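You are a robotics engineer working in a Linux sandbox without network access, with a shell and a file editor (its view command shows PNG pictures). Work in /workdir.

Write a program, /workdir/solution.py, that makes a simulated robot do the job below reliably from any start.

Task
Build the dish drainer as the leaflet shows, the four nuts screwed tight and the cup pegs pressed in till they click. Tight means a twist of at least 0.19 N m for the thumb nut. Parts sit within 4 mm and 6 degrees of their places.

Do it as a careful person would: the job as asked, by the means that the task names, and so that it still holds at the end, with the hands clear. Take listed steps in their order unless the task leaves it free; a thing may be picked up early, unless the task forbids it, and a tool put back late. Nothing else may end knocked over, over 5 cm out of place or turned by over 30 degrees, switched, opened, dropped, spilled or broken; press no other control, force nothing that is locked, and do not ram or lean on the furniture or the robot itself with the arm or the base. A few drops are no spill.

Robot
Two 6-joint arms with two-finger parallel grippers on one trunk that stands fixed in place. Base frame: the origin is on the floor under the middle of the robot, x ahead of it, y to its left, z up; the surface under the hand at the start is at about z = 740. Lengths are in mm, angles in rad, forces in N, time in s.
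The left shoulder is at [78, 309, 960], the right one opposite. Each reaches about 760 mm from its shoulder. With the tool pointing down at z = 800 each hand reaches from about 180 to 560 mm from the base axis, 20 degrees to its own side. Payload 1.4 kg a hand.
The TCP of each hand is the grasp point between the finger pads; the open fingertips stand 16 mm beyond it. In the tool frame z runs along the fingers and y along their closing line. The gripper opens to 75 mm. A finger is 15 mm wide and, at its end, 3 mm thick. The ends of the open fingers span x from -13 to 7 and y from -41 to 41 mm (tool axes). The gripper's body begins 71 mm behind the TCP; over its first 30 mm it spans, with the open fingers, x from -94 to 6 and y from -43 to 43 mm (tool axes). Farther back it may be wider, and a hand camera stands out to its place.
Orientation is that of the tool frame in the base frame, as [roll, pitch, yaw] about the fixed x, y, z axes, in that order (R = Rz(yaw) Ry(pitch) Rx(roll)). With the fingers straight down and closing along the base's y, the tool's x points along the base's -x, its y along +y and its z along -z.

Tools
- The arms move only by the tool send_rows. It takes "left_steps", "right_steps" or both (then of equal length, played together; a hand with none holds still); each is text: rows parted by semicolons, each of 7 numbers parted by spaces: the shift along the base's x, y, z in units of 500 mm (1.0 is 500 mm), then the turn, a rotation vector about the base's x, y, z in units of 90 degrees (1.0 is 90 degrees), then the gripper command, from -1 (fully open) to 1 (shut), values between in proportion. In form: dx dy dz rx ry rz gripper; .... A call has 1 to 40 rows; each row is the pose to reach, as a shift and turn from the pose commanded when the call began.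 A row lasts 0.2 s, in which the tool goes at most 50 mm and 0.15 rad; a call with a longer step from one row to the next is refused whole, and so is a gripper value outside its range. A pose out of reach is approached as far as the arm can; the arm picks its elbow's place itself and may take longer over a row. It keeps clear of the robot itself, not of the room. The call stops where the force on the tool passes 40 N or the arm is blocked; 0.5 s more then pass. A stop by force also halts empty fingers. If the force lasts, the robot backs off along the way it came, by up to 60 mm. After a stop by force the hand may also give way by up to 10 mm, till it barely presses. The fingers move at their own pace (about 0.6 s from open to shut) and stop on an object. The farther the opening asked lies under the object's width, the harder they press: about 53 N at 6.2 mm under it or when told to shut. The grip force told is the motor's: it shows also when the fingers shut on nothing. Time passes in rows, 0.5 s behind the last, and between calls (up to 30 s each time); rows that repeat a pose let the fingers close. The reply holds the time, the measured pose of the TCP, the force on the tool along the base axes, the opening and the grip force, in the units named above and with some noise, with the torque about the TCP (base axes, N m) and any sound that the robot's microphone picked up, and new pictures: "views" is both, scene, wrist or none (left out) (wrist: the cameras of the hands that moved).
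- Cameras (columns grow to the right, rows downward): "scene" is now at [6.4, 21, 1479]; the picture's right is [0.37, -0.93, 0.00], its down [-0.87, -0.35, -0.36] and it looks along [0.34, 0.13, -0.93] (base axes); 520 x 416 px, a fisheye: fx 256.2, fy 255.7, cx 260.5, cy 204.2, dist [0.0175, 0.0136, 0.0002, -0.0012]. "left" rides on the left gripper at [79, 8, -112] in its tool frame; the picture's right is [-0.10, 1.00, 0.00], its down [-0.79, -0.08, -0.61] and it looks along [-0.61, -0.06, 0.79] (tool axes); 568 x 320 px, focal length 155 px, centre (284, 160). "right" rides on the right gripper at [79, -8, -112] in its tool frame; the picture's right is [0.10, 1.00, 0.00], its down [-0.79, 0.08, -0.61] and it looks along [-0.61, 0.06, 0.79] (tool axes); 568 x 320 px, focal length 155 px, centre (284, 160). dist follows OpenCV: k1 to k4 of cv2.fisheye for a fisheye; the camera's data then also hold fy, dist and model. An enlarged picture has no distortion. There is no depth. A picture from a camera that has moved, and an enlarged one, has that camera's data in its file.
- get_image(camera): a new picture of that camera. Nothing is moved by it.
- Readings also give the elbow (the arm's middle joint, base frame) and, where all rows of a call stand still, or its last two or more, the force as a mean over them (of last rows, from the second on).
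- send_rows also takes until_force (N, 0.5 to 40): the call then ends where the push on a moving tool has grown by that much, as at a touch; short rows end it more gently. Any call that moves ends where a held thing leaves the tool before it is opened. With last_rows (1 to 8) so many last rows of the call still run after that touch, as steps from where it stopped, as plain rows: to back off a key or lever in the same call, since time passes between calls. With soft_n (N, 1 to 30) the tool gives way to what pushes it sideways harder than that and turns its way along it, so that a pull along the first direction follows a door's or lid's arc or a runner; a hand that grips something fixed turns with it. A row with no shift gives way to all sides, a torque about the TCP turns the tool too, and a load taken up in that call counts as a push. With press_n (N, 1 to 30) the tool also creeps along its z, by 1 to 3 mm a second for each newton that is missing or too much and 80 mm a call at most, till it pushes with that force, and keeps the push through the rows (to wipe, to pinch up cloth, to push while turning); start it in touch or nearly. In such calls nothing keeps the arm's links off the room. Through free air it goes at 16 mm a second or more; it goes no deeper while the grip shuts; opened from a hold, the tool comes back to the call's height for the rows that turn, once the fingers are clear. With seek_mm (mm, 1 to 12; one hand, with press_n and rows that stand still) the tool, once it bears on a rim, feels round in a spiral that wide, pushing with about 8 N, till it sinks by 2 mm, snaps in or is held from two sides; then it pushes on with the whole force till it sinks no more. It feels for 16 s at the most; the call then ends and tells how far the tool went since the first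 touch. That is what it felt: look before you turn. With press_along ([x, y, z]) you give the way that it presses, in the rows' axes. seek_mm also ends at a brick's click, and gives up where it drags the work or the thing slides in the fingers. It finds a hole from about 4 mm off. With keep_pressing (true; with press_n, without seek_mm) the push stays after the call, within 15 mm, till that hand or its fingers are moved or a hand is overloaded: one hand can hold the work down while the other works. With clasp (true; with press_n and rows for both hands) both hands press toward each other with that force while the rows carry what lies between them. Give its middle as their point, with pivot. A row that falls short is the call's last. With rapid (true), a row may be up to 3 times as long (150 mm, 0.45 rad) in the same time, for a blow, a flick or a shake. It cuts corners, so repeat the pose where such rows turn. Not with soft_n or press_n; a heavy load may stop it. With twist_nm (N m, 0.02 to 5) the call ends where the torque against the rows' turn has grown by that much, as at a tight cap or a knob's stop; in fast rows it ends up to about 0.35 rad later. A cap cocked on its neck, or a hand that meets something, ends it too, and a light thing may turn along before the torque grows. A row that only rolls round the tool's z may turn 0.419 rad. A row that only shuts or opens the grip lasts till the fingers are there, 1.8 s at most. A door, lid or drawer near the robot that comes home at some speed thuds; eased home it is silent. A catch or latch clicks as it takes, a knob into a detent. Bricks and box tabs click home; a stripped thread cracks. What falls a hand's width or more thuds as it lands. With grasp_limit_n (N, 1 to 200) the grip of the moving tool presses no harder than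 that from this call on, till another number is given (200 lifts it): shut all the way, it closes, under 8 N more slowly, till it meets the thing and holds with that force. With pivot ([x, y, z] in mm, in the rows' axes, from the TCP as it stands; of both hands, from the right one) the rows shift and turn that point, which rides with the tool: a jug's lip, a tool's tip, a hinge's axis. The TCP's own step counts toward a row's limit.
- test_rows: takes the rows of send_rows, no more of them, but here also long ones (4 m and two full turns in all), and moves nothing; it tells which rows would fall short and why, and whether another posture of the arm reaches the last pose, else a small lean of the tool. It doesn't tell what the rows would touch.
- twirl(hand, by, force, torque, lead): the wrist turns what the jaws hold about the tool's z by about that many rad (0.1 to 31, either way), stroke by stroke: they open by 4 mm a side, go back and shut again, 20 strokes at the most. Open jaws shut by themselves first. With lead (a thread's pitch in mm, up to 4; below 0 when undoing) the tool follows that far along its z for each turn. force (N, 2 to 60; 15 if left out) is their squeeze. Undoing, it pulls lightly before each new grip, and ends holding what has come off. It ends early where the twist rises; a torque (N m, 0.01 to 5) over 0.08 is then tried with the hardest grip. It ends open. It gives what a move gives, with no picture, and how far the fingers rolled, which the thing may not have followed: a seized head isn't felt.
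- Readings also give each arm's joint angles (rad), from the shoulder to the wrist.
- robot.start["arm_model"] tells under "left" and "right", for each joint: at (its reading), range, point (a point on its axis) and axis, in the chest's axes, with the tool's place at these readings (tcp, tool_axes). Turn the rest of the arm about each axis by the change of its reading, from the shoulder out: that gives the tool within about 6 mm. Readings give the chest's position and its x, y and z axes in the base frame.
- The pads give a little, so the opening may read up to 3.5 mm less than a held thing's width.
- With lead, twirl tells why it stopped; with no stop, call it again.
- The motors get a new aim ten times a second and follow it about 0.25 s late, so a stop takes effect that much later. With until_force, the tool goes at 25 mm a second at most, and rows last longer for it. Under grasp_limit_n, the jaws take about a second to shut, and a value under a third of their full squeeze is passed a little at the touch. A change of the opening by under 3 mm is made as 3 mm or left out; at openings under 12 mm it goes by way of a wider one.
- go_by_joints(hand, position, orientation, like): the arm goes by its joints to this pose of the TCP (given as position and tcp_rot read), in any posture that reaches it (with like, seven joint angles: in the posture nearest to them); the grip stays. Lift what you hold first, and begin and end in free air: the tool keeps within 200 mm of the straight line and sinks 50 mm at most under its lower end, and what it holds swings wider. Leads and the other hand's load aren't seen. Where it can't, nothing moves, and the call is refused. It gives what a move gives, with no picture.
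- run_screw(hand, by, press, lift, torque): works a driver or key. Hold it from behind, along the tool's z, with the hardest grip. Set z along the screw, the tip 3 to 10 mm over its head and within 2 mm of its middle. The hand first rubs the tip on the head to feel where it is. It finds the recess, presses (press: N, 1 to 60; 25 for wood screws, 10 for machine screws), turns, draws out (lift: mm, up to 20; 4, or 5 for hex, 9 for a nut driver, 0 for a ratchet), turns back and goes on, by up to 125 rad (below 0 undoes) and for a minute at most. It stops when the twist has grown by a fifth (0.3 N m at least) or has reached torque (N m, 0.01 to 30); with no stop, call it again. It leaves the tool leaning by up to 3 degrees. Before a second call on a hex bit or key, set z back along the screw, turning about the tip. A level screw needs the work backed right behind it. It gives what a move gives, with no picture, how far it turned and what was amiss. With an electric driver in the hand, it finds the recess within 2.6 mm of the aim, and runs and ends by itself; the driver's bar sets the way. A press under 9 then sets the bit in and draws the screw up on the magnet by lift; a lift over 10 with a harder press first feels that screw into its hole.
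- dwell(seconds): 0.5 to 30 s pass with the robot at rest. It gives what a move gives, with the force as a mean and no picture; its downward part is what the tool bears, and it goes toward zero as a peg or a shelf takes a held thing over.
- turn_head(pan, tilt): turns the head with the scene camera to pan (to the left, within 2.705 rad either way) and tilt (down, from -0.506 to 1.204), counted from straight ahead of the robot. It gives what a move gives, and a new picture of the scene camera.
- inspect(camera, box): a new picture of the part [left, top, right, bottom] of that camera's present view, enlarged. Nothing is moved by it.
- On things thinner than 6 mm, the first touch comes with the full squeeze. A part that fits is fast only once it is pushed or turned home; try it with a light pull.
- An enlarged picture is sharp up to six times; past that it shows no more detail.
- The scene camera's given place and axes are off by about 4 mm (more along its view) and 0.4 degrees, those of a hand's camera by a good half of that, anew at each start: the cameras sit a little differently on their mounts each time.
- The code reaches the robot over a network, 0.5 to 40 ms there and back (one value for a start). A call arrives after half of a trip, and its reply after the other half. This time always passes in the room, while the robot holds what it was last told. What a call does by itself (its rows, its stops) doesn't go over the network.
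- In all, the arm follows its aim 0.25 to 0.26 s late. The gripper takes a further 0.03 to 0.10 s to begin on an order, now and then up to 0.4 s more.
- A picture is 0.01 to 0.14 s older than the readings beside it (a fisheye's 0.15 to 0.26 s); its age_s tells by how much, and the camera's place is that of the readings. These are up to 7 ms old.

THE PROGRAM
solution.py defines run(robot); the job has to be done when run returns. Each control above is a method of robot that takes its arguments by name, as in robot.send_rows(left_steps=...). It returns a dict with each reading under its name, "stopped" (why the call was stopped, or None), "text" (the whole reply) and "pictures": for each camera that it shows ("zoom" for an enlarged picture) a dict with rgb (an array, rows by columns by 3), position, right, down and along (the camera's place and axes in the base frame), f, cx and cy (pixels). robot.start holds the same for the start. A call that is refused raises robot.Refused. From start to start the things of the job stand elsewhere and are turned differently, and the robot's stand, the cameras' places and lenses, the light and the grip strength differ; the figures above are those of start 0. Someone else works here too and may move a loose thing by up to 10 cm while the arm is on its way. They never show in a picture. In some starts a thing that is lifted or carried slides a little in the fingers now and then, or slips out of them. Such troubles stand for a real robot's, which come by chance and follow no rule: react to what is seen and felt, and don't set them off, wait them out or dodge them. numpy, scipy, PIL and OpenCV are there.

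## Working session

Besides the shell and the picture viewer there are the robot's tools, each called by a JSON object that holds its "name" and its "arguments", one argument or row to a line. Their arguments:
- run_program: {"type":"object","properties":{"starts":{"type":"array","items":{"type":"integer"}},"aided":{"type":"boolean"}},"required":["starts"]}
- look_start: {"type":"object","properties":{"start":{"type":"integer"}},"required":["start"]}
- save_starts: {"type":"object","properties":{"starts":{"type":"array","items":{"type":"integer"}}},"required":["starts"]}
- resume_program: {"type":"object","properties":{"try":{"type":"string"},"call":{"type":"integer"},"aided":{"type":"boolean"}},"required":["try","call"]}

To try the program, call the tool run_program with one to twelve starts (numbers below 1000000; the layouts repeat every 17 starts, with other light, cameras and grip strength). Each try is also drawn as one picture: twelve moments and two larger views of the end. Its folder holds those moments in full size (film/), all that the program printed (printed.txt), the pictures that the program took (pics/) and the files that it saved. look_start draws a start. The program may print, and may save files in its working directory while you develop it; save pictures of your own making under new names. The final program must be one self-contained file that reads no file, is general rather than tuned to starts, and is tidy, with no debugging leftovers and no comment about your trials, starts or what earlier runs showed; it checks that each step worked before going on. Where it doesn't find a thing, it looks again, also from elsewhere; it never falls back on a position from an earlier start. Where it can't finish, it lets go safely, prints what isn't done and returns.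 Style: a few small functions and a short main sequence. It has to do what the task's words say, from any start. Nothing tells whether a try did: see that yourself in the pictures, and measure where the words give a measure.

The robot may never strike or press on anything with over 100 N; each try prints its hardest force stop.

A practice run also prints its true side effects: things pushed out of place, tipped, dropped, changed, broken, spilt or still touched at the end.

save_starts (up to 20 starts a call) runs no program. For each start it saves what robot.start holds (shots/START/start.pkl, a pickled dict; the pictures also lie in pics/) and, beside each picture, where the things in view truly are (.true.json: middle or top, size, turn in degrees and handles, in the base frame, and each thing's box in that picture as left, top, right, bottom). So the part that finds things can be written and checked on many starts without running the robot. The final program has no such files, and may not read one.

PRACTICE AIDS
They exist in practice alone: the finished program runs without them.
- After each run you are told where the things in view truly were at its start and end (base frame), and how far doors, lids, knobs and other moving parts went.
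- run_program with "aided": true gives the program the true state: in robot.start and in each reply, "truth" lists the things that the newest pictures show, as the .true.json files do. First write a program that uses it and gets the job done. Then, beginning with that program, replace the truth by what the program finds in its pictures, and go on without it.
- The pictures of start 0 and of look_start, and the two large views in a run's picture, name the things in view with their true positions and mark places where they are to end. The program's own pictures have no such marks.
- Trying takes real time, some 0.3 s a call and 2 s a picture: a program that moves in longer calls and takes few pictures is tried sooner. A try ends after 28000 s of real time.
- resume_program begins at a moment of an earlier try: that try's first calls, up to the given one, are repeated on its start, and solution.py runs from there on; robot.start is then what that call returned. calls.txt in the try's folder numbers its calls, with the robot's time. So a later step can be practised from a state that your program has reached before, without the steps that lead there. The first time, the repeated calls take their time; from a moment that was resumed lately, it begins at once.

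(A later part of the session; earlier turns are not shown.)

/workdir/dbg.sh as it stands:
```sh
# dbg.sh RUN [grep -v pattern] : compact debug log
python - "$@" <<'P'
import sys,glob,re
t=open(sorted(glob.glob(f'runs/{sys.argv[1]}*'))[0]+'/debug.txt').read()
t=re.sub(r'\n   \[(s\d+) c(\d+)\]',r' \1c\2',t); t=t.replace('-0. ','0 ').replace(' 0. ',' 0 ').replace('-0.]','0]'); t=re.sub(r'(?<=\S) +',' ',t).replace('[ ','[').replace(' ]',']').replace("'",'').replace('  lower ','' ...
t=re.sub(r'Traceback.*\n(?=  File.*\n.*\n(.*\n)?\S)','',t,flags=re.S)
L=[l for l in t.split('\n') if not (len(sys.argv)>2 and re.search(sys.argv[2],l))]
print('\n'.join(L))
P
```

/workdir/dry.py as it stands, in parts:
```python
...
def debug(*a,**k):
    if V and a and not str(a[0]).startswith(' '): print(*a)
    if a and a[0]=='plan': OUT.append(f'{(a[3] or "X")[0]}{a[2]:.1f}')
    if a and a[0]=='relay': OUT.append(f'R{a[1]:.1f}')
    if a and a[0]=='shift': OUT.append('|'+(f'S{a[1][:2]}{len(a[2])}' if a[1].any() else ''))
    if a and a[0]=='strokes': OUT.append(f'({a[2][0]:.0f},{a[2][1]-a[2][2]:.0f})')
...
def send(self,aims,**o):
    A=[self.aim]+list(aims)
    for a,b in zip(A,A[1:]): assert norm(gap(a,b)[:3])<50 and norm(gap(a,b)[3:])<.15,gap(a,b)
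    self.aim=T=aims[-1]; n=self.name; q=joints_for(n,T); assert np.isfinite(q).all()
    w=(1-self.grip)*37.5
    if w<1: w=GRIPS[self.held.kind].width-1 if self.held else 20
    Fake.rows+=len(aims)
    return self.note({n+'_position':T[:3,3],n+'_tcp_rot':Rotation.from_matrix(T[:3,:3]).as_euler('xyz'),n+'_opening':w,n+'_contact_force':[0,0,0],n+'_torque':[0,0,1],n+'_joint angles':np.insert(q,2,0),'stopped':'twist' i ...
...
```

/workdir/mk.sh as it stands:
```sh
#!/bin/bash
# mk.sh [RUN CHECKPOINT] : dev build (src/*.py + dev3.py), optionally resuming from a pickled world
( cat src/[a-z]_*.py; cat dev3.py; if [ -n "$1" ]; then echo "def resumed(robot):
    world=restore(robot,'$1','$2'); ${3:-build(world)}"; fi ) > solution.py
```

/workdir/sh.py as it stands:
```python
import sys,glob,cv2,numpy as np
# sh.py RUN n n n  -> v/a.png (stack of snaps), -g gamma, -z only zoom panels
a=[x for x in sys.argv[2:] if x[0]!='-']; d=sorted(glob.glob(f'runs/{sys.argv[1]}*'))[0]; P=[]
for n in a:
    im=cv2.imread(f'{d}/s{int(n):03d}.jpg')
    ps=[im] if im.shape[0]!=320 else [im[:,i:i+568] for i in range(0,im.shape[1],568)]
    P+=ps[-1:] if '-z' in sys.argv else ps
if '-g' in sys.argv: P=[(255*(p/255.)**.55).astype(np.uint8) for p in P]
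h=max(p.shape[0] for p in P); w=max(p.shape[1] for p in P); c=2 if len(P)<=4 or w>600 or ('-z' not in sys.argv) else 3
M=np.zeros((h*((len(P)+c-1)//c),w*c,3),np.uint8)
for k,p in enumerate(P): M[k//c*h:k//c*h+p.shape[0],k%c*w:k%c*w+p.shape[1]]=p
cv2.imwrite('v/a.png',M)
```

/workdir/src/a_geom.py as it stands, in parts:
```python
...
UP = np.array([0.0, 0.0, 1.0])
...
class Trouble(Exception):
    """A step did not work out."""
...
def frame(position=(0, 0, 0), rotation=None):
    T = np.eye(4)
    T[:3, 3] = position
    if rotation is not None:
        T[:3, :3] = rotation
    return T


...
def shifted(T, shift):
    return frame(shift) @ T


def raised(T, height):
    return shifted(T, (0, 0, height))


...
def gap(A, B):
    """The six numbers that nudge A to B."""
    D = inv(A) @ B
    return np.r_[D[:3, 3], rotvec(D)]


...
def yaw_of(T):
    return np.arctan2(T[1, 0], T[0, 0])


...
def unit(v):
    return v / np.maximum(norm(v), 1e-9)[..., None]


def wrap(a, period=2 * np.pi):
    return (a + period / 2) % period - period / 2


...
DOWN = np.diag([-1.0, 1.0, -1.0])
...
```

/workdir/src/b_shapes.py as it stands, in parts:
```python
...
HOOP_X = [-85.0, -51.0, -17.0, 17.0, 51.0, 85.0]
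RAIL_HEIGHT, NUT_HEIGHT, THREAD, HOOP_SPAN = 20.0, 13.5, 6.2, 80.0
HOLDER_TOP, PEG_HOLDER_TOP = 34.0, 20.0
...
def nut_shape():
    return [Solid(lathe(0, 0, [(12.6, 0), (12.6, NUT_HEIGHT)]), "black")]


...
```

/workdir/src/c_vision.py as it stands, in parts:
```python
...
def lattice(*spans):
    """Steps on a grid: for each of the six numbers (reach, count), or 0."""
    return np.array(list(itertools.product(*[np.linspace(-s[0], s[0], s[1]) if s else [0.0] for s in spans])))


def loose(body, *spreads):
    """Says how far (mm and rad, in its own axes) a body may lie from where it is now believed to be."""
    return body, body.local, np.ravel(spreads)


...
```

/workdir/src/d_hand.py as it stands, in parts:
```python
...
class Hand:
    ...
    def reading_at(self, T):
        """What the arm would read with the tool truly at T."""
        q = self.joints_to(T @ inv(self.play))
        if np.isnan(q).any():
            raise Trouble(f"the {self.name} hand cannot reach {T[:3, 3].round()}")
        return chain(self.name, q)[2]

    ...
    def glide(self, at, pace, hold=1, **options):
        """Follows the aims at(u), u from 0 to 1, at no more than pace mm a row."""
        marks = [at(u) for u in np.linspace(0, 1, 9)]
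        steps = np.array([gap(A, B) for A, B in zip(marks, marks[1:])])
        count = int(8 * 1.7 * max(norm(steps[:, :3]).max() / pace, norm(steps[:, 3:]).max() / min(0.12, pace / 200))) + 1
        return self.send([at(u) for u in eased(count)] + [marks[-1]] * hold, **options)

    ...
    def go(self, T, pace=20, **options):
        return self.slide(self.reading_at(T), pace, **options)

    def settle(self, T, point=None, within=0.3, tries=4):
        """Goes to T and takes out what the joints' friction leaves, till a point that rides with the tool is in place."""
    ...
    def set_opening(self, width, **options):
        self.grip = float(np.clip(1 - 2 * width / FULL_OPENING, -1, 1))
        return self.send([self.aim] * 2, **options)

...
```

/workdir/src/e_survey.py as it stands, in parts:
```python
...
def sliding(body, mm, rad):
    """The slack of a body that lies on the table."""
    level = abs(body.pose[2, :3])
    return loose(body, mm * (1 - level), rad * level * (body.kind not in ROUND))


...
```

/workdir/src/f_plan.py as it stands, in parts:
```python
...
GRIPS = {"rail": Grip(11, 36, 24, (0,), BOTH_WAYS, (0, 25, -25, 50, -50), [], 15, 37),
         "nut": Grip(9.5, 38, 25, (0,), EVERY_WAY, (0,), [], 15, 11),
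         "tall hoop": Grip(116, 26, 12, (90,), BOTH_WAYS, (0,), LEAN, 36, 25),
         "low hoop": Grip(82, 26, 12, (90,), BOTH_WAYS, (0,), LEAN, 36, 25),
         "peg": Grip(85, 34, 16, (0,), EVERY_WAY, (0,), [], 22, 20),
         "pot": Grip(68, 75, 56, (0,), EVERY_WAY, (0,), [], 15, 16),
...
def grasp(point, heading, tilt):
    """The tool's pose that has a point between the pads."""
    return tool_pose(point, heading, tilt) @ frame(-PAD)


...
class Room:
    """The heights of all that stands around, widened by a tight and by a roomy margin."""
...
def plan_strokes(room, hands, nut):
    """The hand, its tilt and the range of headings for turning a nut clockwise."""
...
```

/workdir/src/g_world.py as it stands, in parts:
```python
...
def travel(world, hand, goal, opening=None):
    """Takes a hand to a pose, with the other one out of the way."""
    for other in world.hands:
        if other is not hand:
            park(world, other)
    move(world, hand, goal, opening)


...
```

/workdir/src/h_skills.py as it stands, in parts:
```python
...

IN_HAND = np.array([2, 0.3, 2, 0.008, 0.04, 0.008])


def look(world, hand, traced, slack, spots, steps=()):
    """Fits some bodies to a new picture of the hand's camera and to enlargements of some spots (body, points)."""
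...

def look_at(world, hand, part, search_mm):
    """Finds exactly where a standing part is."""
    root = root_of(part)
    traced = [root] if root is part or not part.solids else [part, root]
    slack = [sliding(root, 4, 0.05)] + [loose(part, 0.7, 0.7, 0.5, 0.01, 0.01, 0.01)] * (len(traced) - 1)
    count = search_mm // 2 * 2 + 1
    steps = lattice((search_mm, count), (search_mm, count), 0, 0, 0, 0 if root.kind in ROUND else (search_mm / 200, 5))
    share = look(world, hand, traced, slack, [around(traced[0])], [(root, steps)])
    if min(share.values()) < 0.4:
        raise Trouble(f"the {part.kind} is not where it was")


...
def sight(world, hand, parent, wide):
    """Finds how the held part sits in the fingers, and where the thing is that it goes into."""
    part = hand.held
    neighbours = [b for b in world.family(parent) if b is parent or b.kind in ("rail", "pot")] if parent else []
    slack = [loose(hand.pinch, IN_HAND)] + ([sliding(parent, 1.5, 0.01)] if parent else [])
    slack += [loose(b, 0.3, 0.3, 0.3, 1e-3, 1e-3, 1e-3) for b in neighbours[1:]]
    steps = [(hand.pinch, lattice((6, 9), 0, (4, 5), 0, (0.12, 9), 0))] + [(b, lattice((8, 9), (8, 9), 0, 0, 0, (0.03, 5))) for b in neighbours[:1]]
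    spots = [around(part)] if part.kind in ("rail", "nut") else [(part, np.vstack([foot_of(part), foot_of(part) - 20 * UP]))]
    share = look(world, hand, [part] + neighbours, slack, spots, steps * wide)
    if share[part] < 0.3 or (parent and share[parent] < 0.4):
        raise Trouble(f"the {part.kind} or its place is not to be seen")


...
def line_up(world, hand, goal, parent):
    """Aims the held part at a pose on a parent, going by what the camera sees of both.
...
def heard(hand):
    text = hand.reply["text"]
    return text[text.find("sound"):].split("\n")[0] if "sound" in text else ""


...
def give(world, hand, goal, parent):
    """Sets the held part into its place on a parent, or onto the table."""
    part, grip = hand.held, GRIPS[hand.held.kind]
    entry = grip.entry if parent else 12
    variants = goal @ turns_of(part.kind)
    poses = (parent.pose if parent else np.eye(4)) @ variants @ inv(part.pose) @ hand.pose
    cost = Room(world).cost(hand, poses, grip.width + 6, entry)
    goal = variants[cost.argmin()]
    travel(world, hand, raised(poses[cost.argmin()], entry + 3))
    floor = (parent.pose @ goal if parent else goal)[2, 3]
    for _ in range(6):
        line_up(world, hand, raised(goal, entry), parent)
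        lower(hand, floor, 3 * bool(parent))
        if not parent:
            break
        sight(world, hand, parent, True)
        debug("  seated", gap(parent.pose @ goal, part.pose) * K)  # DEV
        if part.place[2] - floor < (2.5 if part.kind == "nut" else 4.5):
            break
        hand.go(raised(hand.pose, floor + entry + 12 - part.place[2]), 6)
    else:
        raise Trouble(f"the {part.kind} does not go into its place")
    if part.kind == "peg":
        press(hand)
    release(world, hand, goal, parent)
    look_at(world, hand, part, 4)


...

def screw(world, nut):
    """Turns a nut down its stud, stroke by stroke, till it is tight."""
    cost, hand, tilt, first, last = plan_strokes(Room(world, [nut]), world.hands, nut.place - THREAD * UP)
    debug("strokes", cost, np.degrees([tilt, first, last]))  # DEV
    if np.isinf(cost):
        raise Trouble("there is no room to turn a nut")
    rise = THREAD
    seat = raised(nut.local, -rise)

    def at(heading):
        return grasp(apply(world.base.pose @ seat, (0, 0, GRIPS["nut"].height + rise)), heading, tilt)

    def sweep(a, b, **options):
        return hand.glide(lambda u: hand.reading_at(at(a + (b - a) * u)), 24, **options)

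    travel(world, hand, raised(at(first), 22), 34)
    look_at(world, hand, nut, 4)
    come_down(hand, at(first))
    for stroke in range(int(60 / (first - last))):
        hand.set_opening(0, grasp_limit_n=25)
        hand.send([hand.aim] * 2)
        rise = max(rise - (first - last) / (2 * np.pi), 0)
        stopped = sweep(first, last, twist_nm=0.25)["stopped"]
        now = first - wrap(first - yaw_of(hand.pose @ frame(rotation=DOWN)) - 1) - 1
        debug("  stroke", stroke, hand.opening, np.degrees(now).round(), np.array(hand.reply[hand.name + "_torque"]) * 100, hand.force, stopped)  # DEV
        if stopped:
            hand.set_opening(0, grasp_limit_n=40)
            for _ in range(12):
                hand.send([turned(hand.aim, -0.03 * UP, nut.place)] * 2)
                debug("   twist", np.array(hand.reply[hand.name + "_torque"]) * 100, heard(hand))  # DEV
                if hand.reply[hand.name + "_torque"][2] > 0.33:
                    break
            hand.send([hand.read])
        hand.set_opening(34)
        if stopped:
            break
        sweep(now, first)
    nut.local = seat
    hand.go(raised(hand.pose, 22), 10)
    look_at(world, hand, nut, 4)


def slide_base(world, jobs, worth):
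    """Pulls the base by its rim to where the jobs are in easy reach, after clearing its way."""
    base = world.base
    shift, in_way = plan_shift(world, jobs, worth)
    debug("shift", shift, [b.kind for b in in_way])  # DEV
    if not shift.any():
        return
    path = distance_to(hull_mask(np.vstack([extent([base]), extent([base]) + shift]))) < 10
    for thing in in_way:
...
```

```bash
cd /workdir && python - <<'P'
s=open('src/b_shapes.py').read()
s=s.replace("[(12.6, 0), (12.6, NUT_HEIGHT)]","[(12.2, 0), (12.7, 0.6), (12.7, 13.4), (12.2, 14)]")
s=s.replace("RAIL_HEIGHT, NUT_HEIGHT, THREAD, HOOP_SPAN = 20.0, 13.5, 6.2, 80.0","RAIL_HEIGHT, THREAD, HOOP_SPAN = 20.0, 6.2, 80.0")
open('src/b_shapes.py','w').write(s)
s=open('src/h_skills.py').read()
s=s.replace("lattice((8, 9), (8, 9), 0, 0, 0, (0.03, 5))) for b in neighbours[:1]]","lattice((14, 15), (14, 15), 0, 0, 0, (0.03, 5))) for b in neighbours[:1]]")
s=s.replace('''    for _ in range(6):
        line_up(world, hand, raised(goal, entry), parent)
''','''    for farther in (0, 0, 2.5, -2.5, 5, -5, 0):
        sightline = unit((part.place - hand.camera.place) * (1, 1, 0)) @ (parent.pose if parent else np.eye(4))[:3, :3]
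        line_up(world, hand, shifted(goal, entry * UP + farther * sightline), parent)
''')
a=s.index('def screw('); b=s.index('def slide_base(')
s=s[:a]+'''def screw(world, nut):
    """Turns a nut down its stud, stroke by stroke. Once it is snug, a slow stroke has to meet the full twist."""
    base, seat, turn, snug = world.base, raised(nut.local, -THREAD), 0.0, False
    cost, hand, tilt, first, last = plan_strokes(Room(world, [nut]), world.hands, (base.pose @ seat)[:3, 3])
    debug("strokes", cost, np.degrees([tilt, first, last]))  # DEV
    if np.isinf(cost):
        raise Trouble("there is no room to turn a nut")

    def at(heading):
        return grasp(nut.place + GRIPS["nut"].height * UP, heading, tilt)

    def sweep(a, b, pace, **options):
        return hand.glide(lambda u: hand.reading_at(at(a + (b - a) * u)), pace, **options)["stopped"]

    travel(world, hand, raised(at(first), 22), 34)
    look_at(world, hand, nut, 8)
    hand.settle(at(first), within=0.6)
    while turn < 60:
        hand.set_opening(0, grasp_limit_n=25)
        hand.send([hand.aim] * 2)
        stopped = sweep(first, first - 0.35, 8, twist_nm=0.28) if snug else sweep(first, last, 24, twist_nm=0.2)
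        now = first - wrap(first - yaw_of(hand.pose @ frame(rotation=DOWN)) - 1) - 1
        debug("  stroke", hand.opening, np.degrees(first - now).round(), np.array(hand.reply[hand.name + "_torque"]) * 100, bool(stopped), heard(hand), end=";")  # DEV
        hand.set_opening(34)
        turn += first - now
        nut.local = raised(seat, max(THREAD - turn / (2 * np.pi), 0))
        if snug:
            before = base.pose
            look_at(world, hand, nut, 8, 0.3)
            debug("  turns", turn / 6.283, "base", gap(before, base.pose) * K)  # DEV
            if stopped or gap(before, base.pose)[5] < -0.06:
                return hand.go(raised(hand.pose, 22), 10)
        snug = bool(stopped)
        sweep(now, first, 24)
    raise Trouble("a nut does not get tight")


'''+s[b:]
s=s.replace("def look_at(world, hand, part, search_mm):","def look_at(world, hand, part, search_mm, search_rad=0.06):")
s=s.replace("(search_mm / 200, 5))\n","(search_rad, int(search_rad * 40) * 2 + 1))\n")
open('src/h_skills.py','w').write(s)
P
./mk.sh 034 nut2
```

```text
(no output)
```

{"name": "resume_program", "arguments": {
  "try": "034_start12",
  "call": 636,
  "aided": true
}}

```text
start 12: the program ran to its end; ended at 2525 s after 590 calls; force stops 0; side effects: drainer hoop is still touched; picture: runs/036_start12/film.png
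truly, at the start (base frame, mm): drainer base middle [474.0, -48.0, 761.0], turned -89.0 degrees; drainer rail middle [389.0, 154.0, 750.0], turned -2.0 degrees; drainer rail middle [478.0, 240.0, 750.0], turned 1.0 degrees; tall hoop middle [512.0, -276.0, 806.0], turned -1.0 degrees; tall hoop middle [470.0, -275.0, 806.0], turned -1.0 degrees; tall hoop middle [428.0, -274.0, 806.0], turned -1.0 degrees; low hoop middle [386.0, -273.0, 788.0], turned -1.0 degrees; low hoop middle [344.0, -272.0, 788.0], turned -1.0 degrees; low hoop middle [302.0, -272.0, 788.0], turned -1.0 degrees; cutlery pot middle [351.0, -498.0, 780.0], turned 178.0 degrees; pot divider middle [429.0, -431.0, 790.0], turned 34.0 degrees; thumb nut middle [298.0, -28.0, 747.0], turned -130.0 degrees; thumb nut middle [320.0, 307.0, 747.0], turned 162.0 degrees; thumb nut middle [324.0, -83.0, 747.0], turned 24.0 degrees; thumb nut middle [275.0, -171.0, 747.0], turned 178.0 degrees; cup peg middle [458.0, 313.0, 795.0], turned -76.0 degrees
truly, at the end (base frame, mm): drainer base middle [361.0, -35.0, 761.0], turned -88.0 degrees; drainer rail middle [359.0, -36.0, 759.0], turned -88.0 degrees; drainer rail middle [439.0, -33.0, 759.0], turned -88.0 degrees; tall hoop middle [409.0, -16.0, 840.0], turned -89.0 degrees; tall hoop middle [398.0, 17.0, 810.0], turned -88.0 degrees; tall hoop middle [396.0, 51.0, 810.0], turned -88.0 degrees; low hoop middle [386.0, -273.0, 788.0], turned -1.0 degrees; low hoop middle [344.0, -272.0, 788.0], turned -1.0 degrees; low hoop middle [302.0, -272.0, 788.0], turned -1.0 degrees; thumb nut middle [363.0, -160.0, 776.0], turned -173.0 degrees; thumb nut middle [435.0, 92.0, 776.0], turned 47.0 degrees; thumb nut middle [443.0, -157.0, 776.0], turned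 -107.0 degrees; thumb nut middle [355.0, 90.0, 776.0], turned 89.0 degrees; cup peg middle [458.0, 313.0, 795.0], turned -76.0 degrees; cup peg middle [512.0, 326.0, 795.0], turned -76.0 degrees; cup peg middle [565.0, 339.0, 795.0], turned -76.0 degrees
   ~~~~~^^^^^^^
  File "solution.py", line 1518, in build
    add_part(world, kind)
    ~~~~~~~~^^^^^^^^^^^^^
  File "solution.py", line 1506, in add_part
    give(world, plan.hand, goal, base)
    ~~~~^^^^^^^^^^^^^^^^^^^^^^^^^^^^^^
  File "solution.py", line 1369, in give
    raise Trouble(f"the {part.kind} does not go into its place")
<run_path>.Trouble: the tall hoop does not go into its place

real time 622
```

```bash
cd /workdir && bash dbg.sh 036 '^ *look|miss' | sed 's/ stroke//g; s/ False//g' | cut -c1-420 | head -60
```

```text
CHECKPOINT nut 636
shift [0. 0 0.] []
CHECKPOINT nut2 636
plan nut 0.6633890475354989 right [359.5 -391.9 740.] [125. 78. 35.]
  touch [-1. 0.9 12.5] 0.474820478390825
  grip nut 25.4 [0. 0.1 0.2] [-2.8 0.7 -3.8 2.7 -1.2 -7.9]
  lifted 24.6 [0.6 -0.6 -1.9]
7.3 0 1.5 ; lower 3.2 0 0.3 ; lower -1.4 0 -0.3 ; lower -2.6 0 7.5 ; lower -2.4 1 7.8 ;
  seated [0.8 0.2 -1.5 -1.5 12.3 -5.5]
strokes 1.3733428805765533 [0 126. -6.]
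  25.1 131.0 [-5. 6. 3.] ; 24.6 131.0 [13. -18. 6.] ; 24.6 131.0 [2. -1. 1.] ; 25.1 131.0 [-5. -5. 6.] ; 24.6 131.0 [-11. 0 6.] ; 24.8 131.0 [-2. -3. 2.] ; 24.8 131.0 [-4. 2. 6.] ; 24.6 131.0 [0 5. -1.] ; 25.1 131.0 [2. 0 6.] ; 24.6 132.0 [-2. -5. 4.] ; 24.6 131.0 [-3. -12. 4.] ; 25.1 131.0 [-10. 9. 3.] ; 24.6 132.0 [-21. 8. 4.] ; 24.8 132.0 [-12. 4. 3.] ; 24.8 131.0 [-3. -13. 3.] ; 24.6 131.0 [-14. -10. 3.] ; 25.1 1
  turns 6.421061602982974 base [0.4 1.9 0 0 0 11.6]
CHECKPOINT nut1 794
plan nut 1.6903858873666928 right [458.2 -370.5 740.] [125. -2. 35.]
  grip nut 25.1 [-1.6 -0.6 1.4] [-0.4 0.5 0 -1.6 -5.1 -6.6]
  lifted 24.3 [5.1 -1. -1.5]
7.1 0 0.2 ; lower 4.5 0 1.3 ; lower 0.3 0 0.1 ; lower -0.5 1 7.0 ;
  seated [-0.1 0.2 -0.2 6.7 1.4 1.1]
strokes 1.3636363636363635 [0 126. -6.]
  24.6 131.0 [10. 3. 7.] ; 24.8 131.0 [-11. -2. 4.] ; 24.8 131.0 [-2. -3. 1.] ; 24.6 131.0 [-10. -6. 2.] ; 25.1 131.0 [0 -2. 3.] ; 24.6 131.0 [-17. 5. 10.] ; 24.6 131.0 [14. 10. 3.] ; 25.1 131.0 [2. -6. -2.] ; 24.6 131.0 [-3. -1. 3.] ; 24.8 131.0 [6. -5. 4.] ; 24.8 131.0 [11. 5. 2.] ; 24.6 131.0 [23. 9. 7.] ; 25.1 131.0 [9. -2. 7.] ; 24.6 131.0 [28. -20. 4.] ; 24.6 131.0 [-14. 8. 3.] ; 25.1 131.0 [15. -4. 7.] ; 24.6 
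  turns 6.064542705146238 base [1.8 -1.4 0 0 0 -12.4]
CHECKPOINT tall_hoop 937
shift [0. 0 0.] []
CHECKPOINT tall_hoop3 937
plan tall hoop 0.3384637997630095 right [433.8 -266.6 745.] [-85. 38. 8.8]
  grip tall hoop 11.9 [3. -0.9 2.3] [0.2 -0.5 -0.7 1.3 1.5 1.6]
  lifted 11.1 [-0.9 -0.4 -1.9]
22.7 0 0.7 ; lower 19.9 0 -0.6 ; lower 15.1 0 -0.7 ; lower 12.0 0 -1.8 ; lower 7.0 0 0.8 ; lower 2.7 0 1.2 ; lower -0.3 0 0.6 ; lower -0.9 1 1.9 ;
  seated [1.4 0 -0.1 -0.4 -1.4 8.]
CHECKPOINT tall_hoop2 982
plan tall hoop 0.08685185844315722 right [471.9 -266.8 745.] [-51. 38. 8.8]
  grip tall hoop 11.9 [-0.8 0.6 0.8] [0 0.1 1. -0.1 -4.1 5.5]
  lifted 11.1 [-1. 0 0.1]
20.5 0 -0.3 ; lower 18.3 1 6.2 ; lower 17.9 2 6.8 ; lower 17.8 3 8.1 ; lower 13.7 0 -2.1 ; lower 8.7 0 -0.7 ; lower 3.0 0 0.1 ; lower -0.6 0 0.7 ; lower -1.3 1 7.8 ;
  seated [0.5 1.1 -1.1 0.9 3.1 -0.5]
CHECKPOINT tall_hoop1 1031
plan tall hoop 0.08461594994075237 right [512.8 -268.4 745.] [-17. 38. 8.8]
  grip tall hoop 11.9 [4. 0.7 1.5] [0.1 -0.6 -0.8 2.6 0.8 3.2]
  lifted 11.1 [-3.5 -0.2 -1.5]
22.7 0 0.0 ; lower 22.5 1 1.8 ; lower 22.7 2 6.3 ; lower 22.7 3 6.4 ; lower 22.5 4 3.7 ; lower 22.7 5 2.8 ; lower 22.4 6 3.7 ;
  seated [-1.1 2.2 23.6 10.5 7. 1.]
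23.9 1 7.7 ; lower 23.7 2 8.2 ; lower 23.6 3 9.1 ; lower 24.0 4 7.1 ; lower 23.6 5 9.1 ; lower 23.5 6 9.1 ;
  seated [-1.4 1. 24.4 10.8 6.7 0.9]
20.7 0 -1.0 ; lower 17.0 0 0.3 ; lower 12.1 0 0.5 ; lower 6.1 0 2.3 ; lower 4.0 1 7.4 ; lower 3.8 2 4.3 ; lower 3.7 3 6.3 ; lower 3.9 4 5.3 ; lower 3.7 5 5.1 ; lower 3.8 6 8.2 ;
  seated [-1.8 7.3 4.6 15.2 8.5 6.6]
24.1 1 8.6 ; lower 24.0 2 8.9 ; lower 23.7 3 7.0 ; lower 23.9 4 9.9 ; lower 24.0 5 8.1 ; lower 23.9 6 4.6 ;
  seated [-0.4 -6.3 24.7 -16.5 5.4 8.1]
21.0 0 -0.7 ; lower 18.3 0 -0.2 ; lower 15.9 0 -1.5 ; lower 11.1 0 0.5 ; lower 7.7 0 0.2 ; lower 4.7 0 3.2 ; lower 4.3 1 5.6 ; lower 4.6 2 4.5 ; lower 4.8 3 3.2 ; lower 5.0 4 3.3 ; lower 4.8 5 4.1 ; lower 5.0 6 4.6 ;
  seated [-1.1 8. 5. 17.3 2.2 0.6]
19.6 0 -0.1 ; lower 14.7 0 0.4 ; lower 11.9 0 -0.3 ; lower 8.5 0 0.2 ; lower 6.0 1 4.6 ; lower 5.8 2 3.8 ; lower 5.4 3 5.6 ; lower 4.9 4 4.3 ; lower 4.8 5 5.2 ; lower 4.6 6 2.7 ;
  seated [1.3 -12.8 6.2 -33.5 1.6 4.3]
21.5 0 0.3 ; lower 17.0 0 0.4 ; lower 10.8 0 -0.8 ; lower 6.8 0 3.8 ; lower 5.8 1 10.5 ; lower 5.9 2 6.2 ; lower 6.0 3 9.4 ; lower 6.0 4 8.4 ; lower 5.9 5 6.5 ; lower 6.3 6 6.6 ;
  seated [-1.1 7.1 7.2 37.3 8.2 2.]
  File "solution.py", line 1369, in give
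    raise Trouble(f"the {part.kind} does not go into its place")
<run_path>.Trouble: the tall hoop does not go into its place
```

```bash
cd /workdir && bash dbg.sh 036 | sed -n '/CHECKPOINT tall_hoop1/,$p' | cut -c1-170 | sed -n 3,14p; n=$(bash dbg.sh 036 | sed -n '/CHECKPOINT tall_hoop1/,$p' | grep -o ' s[0-9]*c' | head -1 | tr -dc 0-9); python sh.py 036 $((n+1)) $((n+2)) $((n+5)) -g
```

```text
  look {tall hoop: 0.85, hoop holder: 0.74} wrist:[-0.3 0.1 -0.7 -3.9 -1.5 2.6] hoop holder:[0.6 -1.5 0 0 0 -0.7] tall hoop:[0.1 -0.1 -0.1 0.8 -1.2 5.4] s33c1036
  look {tall hoop: 0.84, hoop holder: 0.7} wrist:[-0.1 0 -0.6 2.2 0.9 -0.7] hoop holder:[0 0.1 0 0 0 -2.3] tall hoop:[0.1 -0.1 -0.1 0 -0.3 0.6] s34c1039
  grip tall hoop 11.9 [4. 0.7 1.5] [0.1 -0.6 -0.8 2.6 0.8 3.2]
  lifted 11.1 [-3.5 -0.2 -1.5]
  look {tall hoop: 0.56, base: 0.89, rail: 0.98} wrist:[0.2 -0.3 1.9 4. 5.5 -2.8] pinch:[-0.1 0 0 -2.2 4.5 1.2] base:[-0.3 -0.2 0 0 0 -0.3] rail:[0 0 0 0 -0.1 0.2] rail:[
  miss [3. -1.6 2.3 -11.1 0 2.7]
  look {tall hoop: 0.63, base: 0.92, rail: 0.98} wrist:[-0.1 -0.3 0.5 1. -1.2 0.5] pinch:[0.3 0 -0.1 0.7 26.4 -1.2] base:[-0.3 -0.2 0 0 0 1.1] rail:[0 0 0 0 -0.1 0.1] rai
  miss [2.4 -4. -1.9 -30.5 -6.8 0.2]
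  look {tall hoop: 0.57, base: 0.91, rail: 0.97} wrist:[0 -0.1 0.3 -0.7 0.6 -1.7] pinch:[0.7 -0.1 -0.3 0.5 36.2 -1.] base:[-0.1 0 0 0 0 -0.8] rail:[0 0 0.1 0 -0.1 0.1] ra
  miss [-0.1 -4.9 0.1 -34. -1.8 -2.2]
  look {tall hoop: 0.69, base: 0.93, rail: 0.98} wrist:[0.2 0.4 0 -0.3 1.3 -0.4] pinch:[-0.1 -0.1 -0.2 0.9 2.7 -0.9] base:[0.4 0.2 0 0 0 -1.1] rail:[0 0 0 0 0 0.1] rail:[
  miss [-2.2 0.4 1.1 -3.2 4.2 2.8]
```

View /workdir/v/a.png

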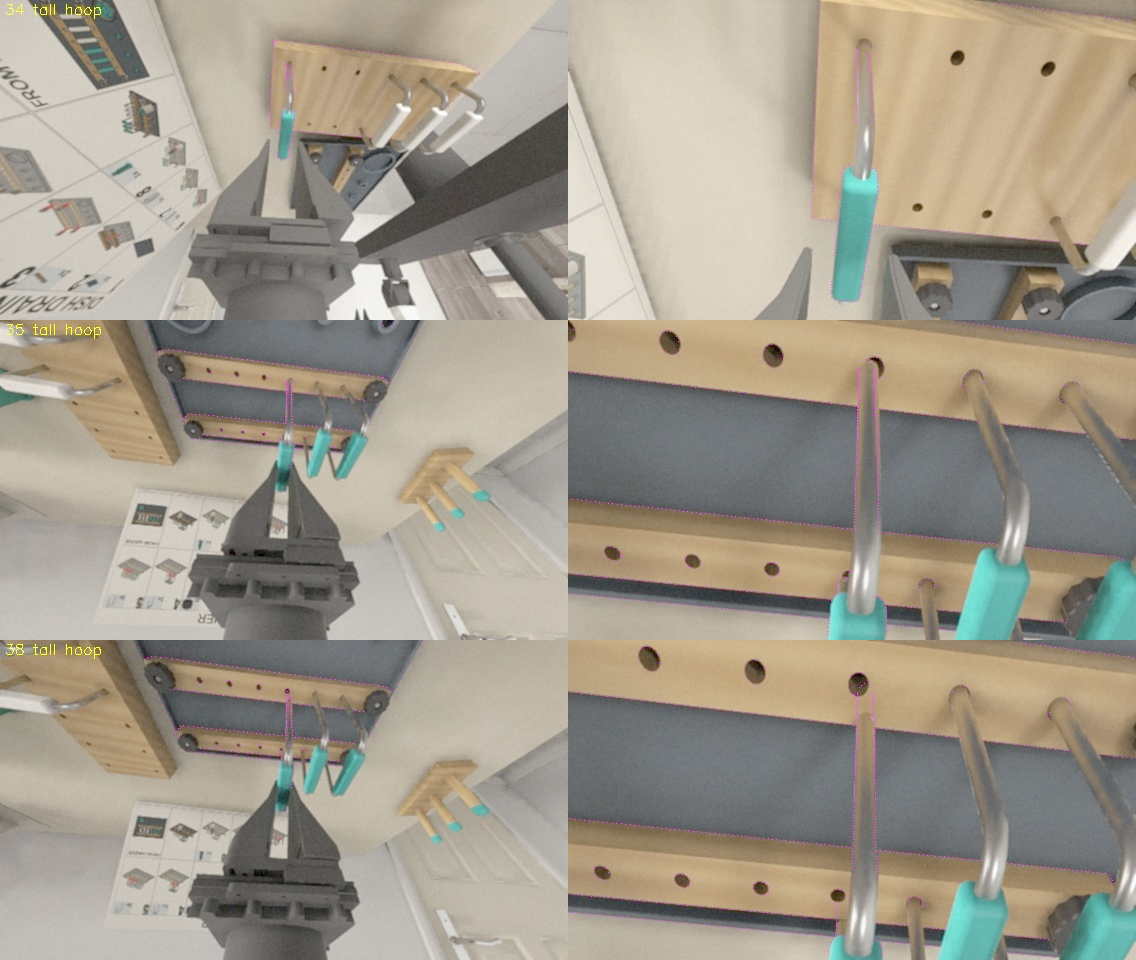

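```bash
cd /workdir; ls runs/036_start12/pics | wc -l; ls runs/036_start12/pics | tail -4; python - <<'P'
import cv2,numpy as np,glob
P=[]
for n in (17,18,19,20,21,26,27,28,29,35,36,37,38,40,41,42,45,46):
    im=cv2.imread(f'runs/036_start12/s{n:03d}.jpg')
    if im.shape[1]>600: P.append(cv2.resize(im[5:125,568+250:568+350],None,fx=1.8,fy=1.8,interpolation=cv2.INTER_CUBIC))
P+= [P[0]*0]*(18-len(P))
cv2.imwrite('v/a.png',np.vstack([np.hstack(P[:9]),np.hstack(P[9:])]))
P
```

```text
270
913_right.json
913_right.png
914_zoom.json
914_zoom.png
```

View /workdir/v/a.png

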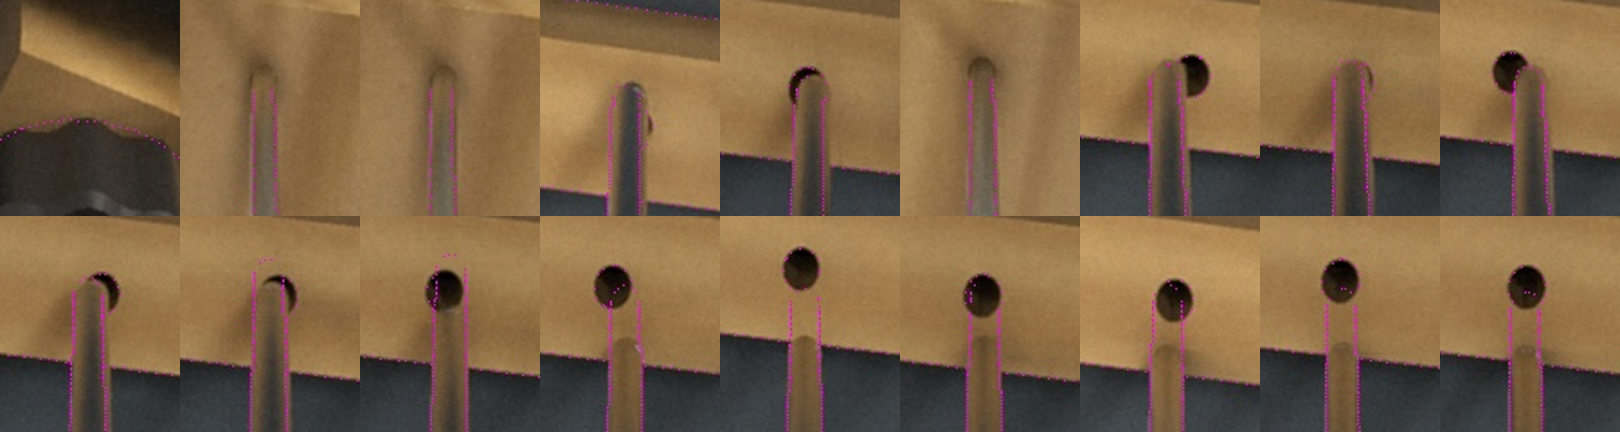

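```bash
cd /workdir && python - <<'P'
s=open('src/h_skills.py').read()
s=s.replace('''    slack = [loose(hand.pinch, IN_HAND)] + ([sliding(parent, 1.5, 0.01)] if parent else [])
''','''    edge_on = "hoop" in part.kind
    slack = [loose(hand.pinch, 2, 0.3, 2, 0.008, 0.001 if edge_on else 0.04, 0.008)] + ([sliding(parent, 1.5, 0.01)] if parent else [])
''')
s=s.replace("lattice((6, 9), 0, (4, 5), 0, (0.12, 9), 0))]","lattice((6, 9), 0, (4, 5), 0, 0 if edge_on else (0.12, 9), 0))]")
s=s.replace("IN_HAND = np.array([2, 0.3, 2, 0.008, 0.04, 0.008])\n\n\n","")
s=s.replace("(0, 0, 2.5, -2.5, 5, -5, 0)","(0, 0, 2.5, -2.5, 5, -5, 8, -8)")
open('src/h_skills.py','w').write(s)
P
./mk.sh 036 tall_hoop1
```

```text
(no output)
```

{"name": "resume_program", "arguments": {
  "try": "036_start12",
  "call": 1031,
  "aided": true
}}

```text
start 12: the program ran to its end; ended at 2830 s after 402 calls; force stops 0; side effects: drainer peg is still touched; picture: runs/037_start12/film.png
truly, at the start (base frame, mm): drainer base middle [474.0, -48.0, 761.0], turned -89.0 degrees; drainer rail middle [389.0, 154.0, 750.0], turned -2.0 degrees; drainer rail middle [478.0, 240.0, 750.0], turned 1.0 degrees; tall hoop middle [512.0, -276.0, 806.0], turned -1.0 degrees; tall hoop middle [470.0, -275.0, 806.0], turned -1.0 degrees; tall hoop middle [428.0, -274.0, 806.0], turned -1.0 degrees; low hoop middle [386.0, -273.0, 788.0], turned -1.0 degrees; low hoop middle [344.0, -272.0, 788.0], turned -1.0 degrees; low hoop middle [302.0, -272.0, 788.0], turned -1.0 degrees; cutlery pot middle [351.0, -498.0, 780.0], turned 178.0 degrees; pot divider middle [429.0, -431.0, 790.0], turned 34.0 degrees; thumb nut middle [298.0, -28.0, 747.0], turned -130.0 degrees; thumb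 nut middle [320.0, 307.0, 747.0], turned 162.0 degrees; thumb nut middle [324.0, -83.0, 747.0], turned 24.0 degrees; thumb nut middle [275.0, -171.0, 747.0], turned 178.0 degrees; cup peg middle [458.0, 313.0, 795.0], turned -76.0 degrees
truly, at the end (base frame, mm): drainer base middle [361.0, -35.0, 761.0], turned -88.0 degrees; drainer rail middle [359.0, -36.0, 759.0], turned -88.0 degrees; drainer rail middle [439.0, -33.0, 759.0], turned -88.0 degrees; tall hoop middle [398.0, -14.0, 810.0], turned -88.0 degrees; tall hoop middle [397.0, 16.0, 810.0], turned -88.0 degrees; tall hoop middle [396.0, 51.0, 810.0], turned -88.0 degrees; low hoop middle [402.0, -120.0, 792.0], turned -88.0 degrees; low hoop middle [401.0, -86.0, 792.0], turned -88.0 degrees; low hoop middle [400.0, -54.0, 792.0], turned -88.0 degrees; cutlery pot middle [351.0, -498.0, 780.0], turned 178.0 degrees; pot divider middle [429.0, -431.0, 790.0], turned 34.0 degrees; thumb nut middle [364.0, -160.0, 776.0], turned -172.0 degrees; thumb nut middle [435.0, 92.0, 776.0], turned 47.0 degrees; thumb nut middle [355.0, 89.0, 776.0], turned 89.0 degrees; cup peg middle [458.0, 313.0, 795.0], turned -76.0 degrees; cup peg middle [293.0, -56.0, 824.0], turned -1.0 degrees
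         ~~~~~^^^^^^^
  File "solution.py", line 1516, in build
    add_part(world, kind)
    ~~~~~~~~^^^^^^^^^^^^^
  File "solution.py", line 1504, in add_part
    give(world, plan.hand, goal, base)
    ~~~~^^^^^^^^^^^^^^^^^^^^^^^^^^^^^^
  File "solution.py", line 1367, in give
    raise Trouble(f"the {part.kind} does not go into its place")
<run_path>.Trouble: the peg does not go into its place

real time 392
```

```bash
cd /workdir && bash dbg.sh 037 '^ *look|miss|lifted|^shift .0. 0 0|CHECKPOINT.*[a-z] ' | sed 's/ stroke//g; s/ False//g; s/ lower//g' | cut -c1-260 | head -70
```

```text
CHECKPOINT tall_hoop1 1031
plan tall hoop 0.08461594994075237 right [512.8 -268.4 745.] [-17. 38. 8.8]
  grip tall hoop 11.6 [-0.6 -0.9 0.5] [0.2 -0.4 -0.3 -0.9 0.9 4.]
20.3 0 0.8 ; 17.3 0 0.3 ; 12.9 0 0.8 ; 7.5 0 0.8 ; 3.5 0 1.1 ; 0.4 0 1.3 ; -0.5 1 4.9 ;
  seated [0.8 0.3 0.1 3.8 4. 0]
CHECKPOINT low_hoop3 1075
plan low hoop 1.5 right [303.2 -264.4 745.] [17. 38. 8.8]
  grip low hoop 11.6 [0.7 0.3 0.6] [0.1 0.2 0.7 0.1 0.1 3.6]
20.8 0 -0.5 ; 19.8 1 6.9 ; 19.6 2 6.9 ; 16.4 0 0.1 ; 12.8 0 0.5 ; 8.3 0 1.8 ; 3.7 0 2.5 ; 0.5 0 0.5 ; -0.2 1 6.8 ;
  seated [0.7 0.3 1.2 4.5 1. 1.3]
CHECKPOINT low_hoop2 1120
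plan low hoop 0.0 right [345.2 -263.8 745.] [51. 38. 8.8]
  grip low hoop 11.3 [0.2 -0.2 0.7] [-0.1 -0.3 -0.3 -1.6 1.3 1.8]
21.0 0 -0.8 ; 17.9 0 -0.3 ; 13.8 0 -1.2 ; 8.5 0 0.1 ; 2.6 0 -0.2 ; 1.4 0 4.6 ; 1.2 1 3.5 ;
  seated [1.2 -0.3 2.3 3.1 -2.4 3.]
CHECKPOINT low_hoop1 1165
plan low hoop 0.0 right [387.6 -265.1 745.] [85. 38. 8.8]
  grip low hoop 11.3 [-0.6 -0.8 0] [0 0 0.6 -1.6 -2.2 4.1]
21.5 0 -0.8 ; 18.1 0 0.4 ; 14.5 0 0.2 ; 9.9 0 1.1 ; 5.6 0 1.3 ; 1.8 0 3.5 ; 1.4 1 6.8 ;
  seated [1.4 -0.1 2.7 2.1 -2. 4.6]
CHECKPOINT peg3 1208
plan peg 0.0 left [520.6 340. 745.] [20. -66. 8.8]
  grip peg 16.5 [2. -0.6 -0.7] [-0.5 -0.2 1.5 5.7 -3.1 -13.7]
15.9 0 0.7 ; 13.9 0 4.0 ; 11.1 0 4.0 ; 8.3 1 6.3 ; 8.6 2 6.8 ; 8.2 3 8.5 ; 8.5 4 4.2 ; 8.4 5 6.8 ; 8.6 6 6.8 ;
  seated [-1.5 -0.5 9.4 -2.8 1.4 0.8]
16.9 0 2.7 ; 14.6 0 4.4 ; 11.4 0 3.9 ; 9.8 1 6.5 ; 9.5 2 4.8 ; 9.5 3 5.4 ; 9.7 4 6.5 ; 9.4 5 8.2 ; 9.6 6 6.5 ;
  seated [-1.7 -0.5 10.5 -5.1 4.2 -0.5]
16.6 0 2.0 ; 13.5 0 3.6 ; 11.0 1 7.1 ; 10.1 2 8.6 ; 9.8 3 8.5 ; 9.3 4 6.3 ; 8.9 5 6.4 ; 8.6 6 9.3 ;
  seated [-1.5 -0.6 9.5 -3.8 10.8 0.3]
16.8 0 1.6 ; 14.9 0 0.9 ; 12.4 0 2.8 ; 10.6 1 6.7 ; 10.3 2 5.3 ; 10.0 3 3.8 ; 9.8 4 6.3 ; 9.9 5 7.5 ; 9.8 6 6.6 ;
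  seated [-1.7 -1. 10.6 -4.8 -15.1 -0.3]
21.0 1 7.8 ; 20.9 2 11.9 ; 20.9 3 12.2 ; 20.9 4 10.6 ; 20.8 5 11.7 ; 20.5 6 9.6 ;
  seated [5.3 -0.1 21.6 1. -11.9 -3.3]
18.9 0 7.0 ; 15.8 0 2.3 ; 12.2 0 4.1 ; 10.8 0 6.9 ; 8.7 1 11.4 ; 9.0 2 5.9 ; 8.9 3 8.5 ; 8.8 4 7.7 ; 8.4 5 6.3 ; 7.3 6 7.8 ;
  seated [-1.7 -0.7 8. -7.2 -22. -4.7]
19.3 1 7.9 ; 19.1 2 10.0 ; 18.9 3 9.5 ; 18.8 4 9.3 ; 18.6 5 10.8 ; 15.8 0 3.4 ; 14.0 0 5.7 ; 12.9 1 8.2 ; 12.8 2 10.5 ; 12.9 3 10.7 ; 12.5 4 10.7 ; 12.3 5 9.3 ; 12.0 6 9.5 ;
  seated [-0.2 -1.3 13.6 -1.8 101.2 -0.8]
19.8 1 10.9 ; 19.7 2 12.3 ; 19.6 3 12.6 ; 19.4 4 14.3 ; 19.5 5 12.9 ; 19.3 6 12.4 ;
  seated [-6.8 -1.2 20.3 -8.7 -4.8 -1.4]
  File "solution.py", line 1367, in give
    raise Trouble(f"the {part.kind} does not go into its place")
<run_path>.Trouble: the peg does not go into its place
```

```bash
cd /workdir; bash dbg.sh 037 | sed -n '/CHECKPOINT peg3/,$p' | cut -c1-150 | grep look | sed -n 1,6p; n=$(bash dbg.sh 037 | sed -n '/CHECKPOINT peg3/,$p' | grep -o ' s[0-9]*c' | head -1 | tr -dc 0-9); python sh.py 037 $((n+1)) $((n+4)) $((n+5)) -g
```

```text
  look {peg: 0.96, peg holder: 0.98} wrist:[0 0.8 -1.7 -0.8 -1.3 2.1] peg holder:[5.4 -1.1 0 0 0 -6.2] peg:[0.2 0 0.2 -1.9 3.7 0] s28c1216
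  look {peg: 0.96, peg holder: 0.99} wrist:[0.2 0.1 -0.1 0.3 0.1 0] peg holder:[0.7 0.9 0 0 0 -2.6] peg:[-0.1 0 0.2 -1.3 -2.1 0] s29c1223
  look {peg: 1.0, base: 0.95, rail: 0.95} wrist:[-0.2 -0.3 -1.6 3.8 2.9 -4.1] pinch:[1.3 0.1 -2.9 -4.8 -7.6 -0.2] base:[-0.3 -0.1 0 0 0 -2.8] rail:[0 
  look {peg: 1.0, base: 0.93, rail: 0.98} wrist:[0 -0.2 -0.1 1.6 2.8 0.1] pinch:[0.4 0.1 -1.1 -0.2 0.7 -0.1] base:[-0.2 0 0 0 0 -0.1] rail:[0 0 0 0 0 
  look {peg: 1.0, base: 0.91, rail: 0.98} wrist:[-0.1 -0.3 -0.2 -1.4 -1.4 0.9] pinch:[0 0 -0.8 0.5 2.2 -0.1] base:[-0.3 0 0 0 0 0.2] rail:[0 0 0 0 0 0
  look {peg: 0.98, base: 0.95, rail: 0.99} wrist:[0 0.2 -0.4 -0.3 -0.9 -2.3] pinch:[0 0 -0.7 1.3 -2. -0.1] base:[0.2 -0.1 0 0 0 -1.2] rail:[0 0 0 0 0 
```

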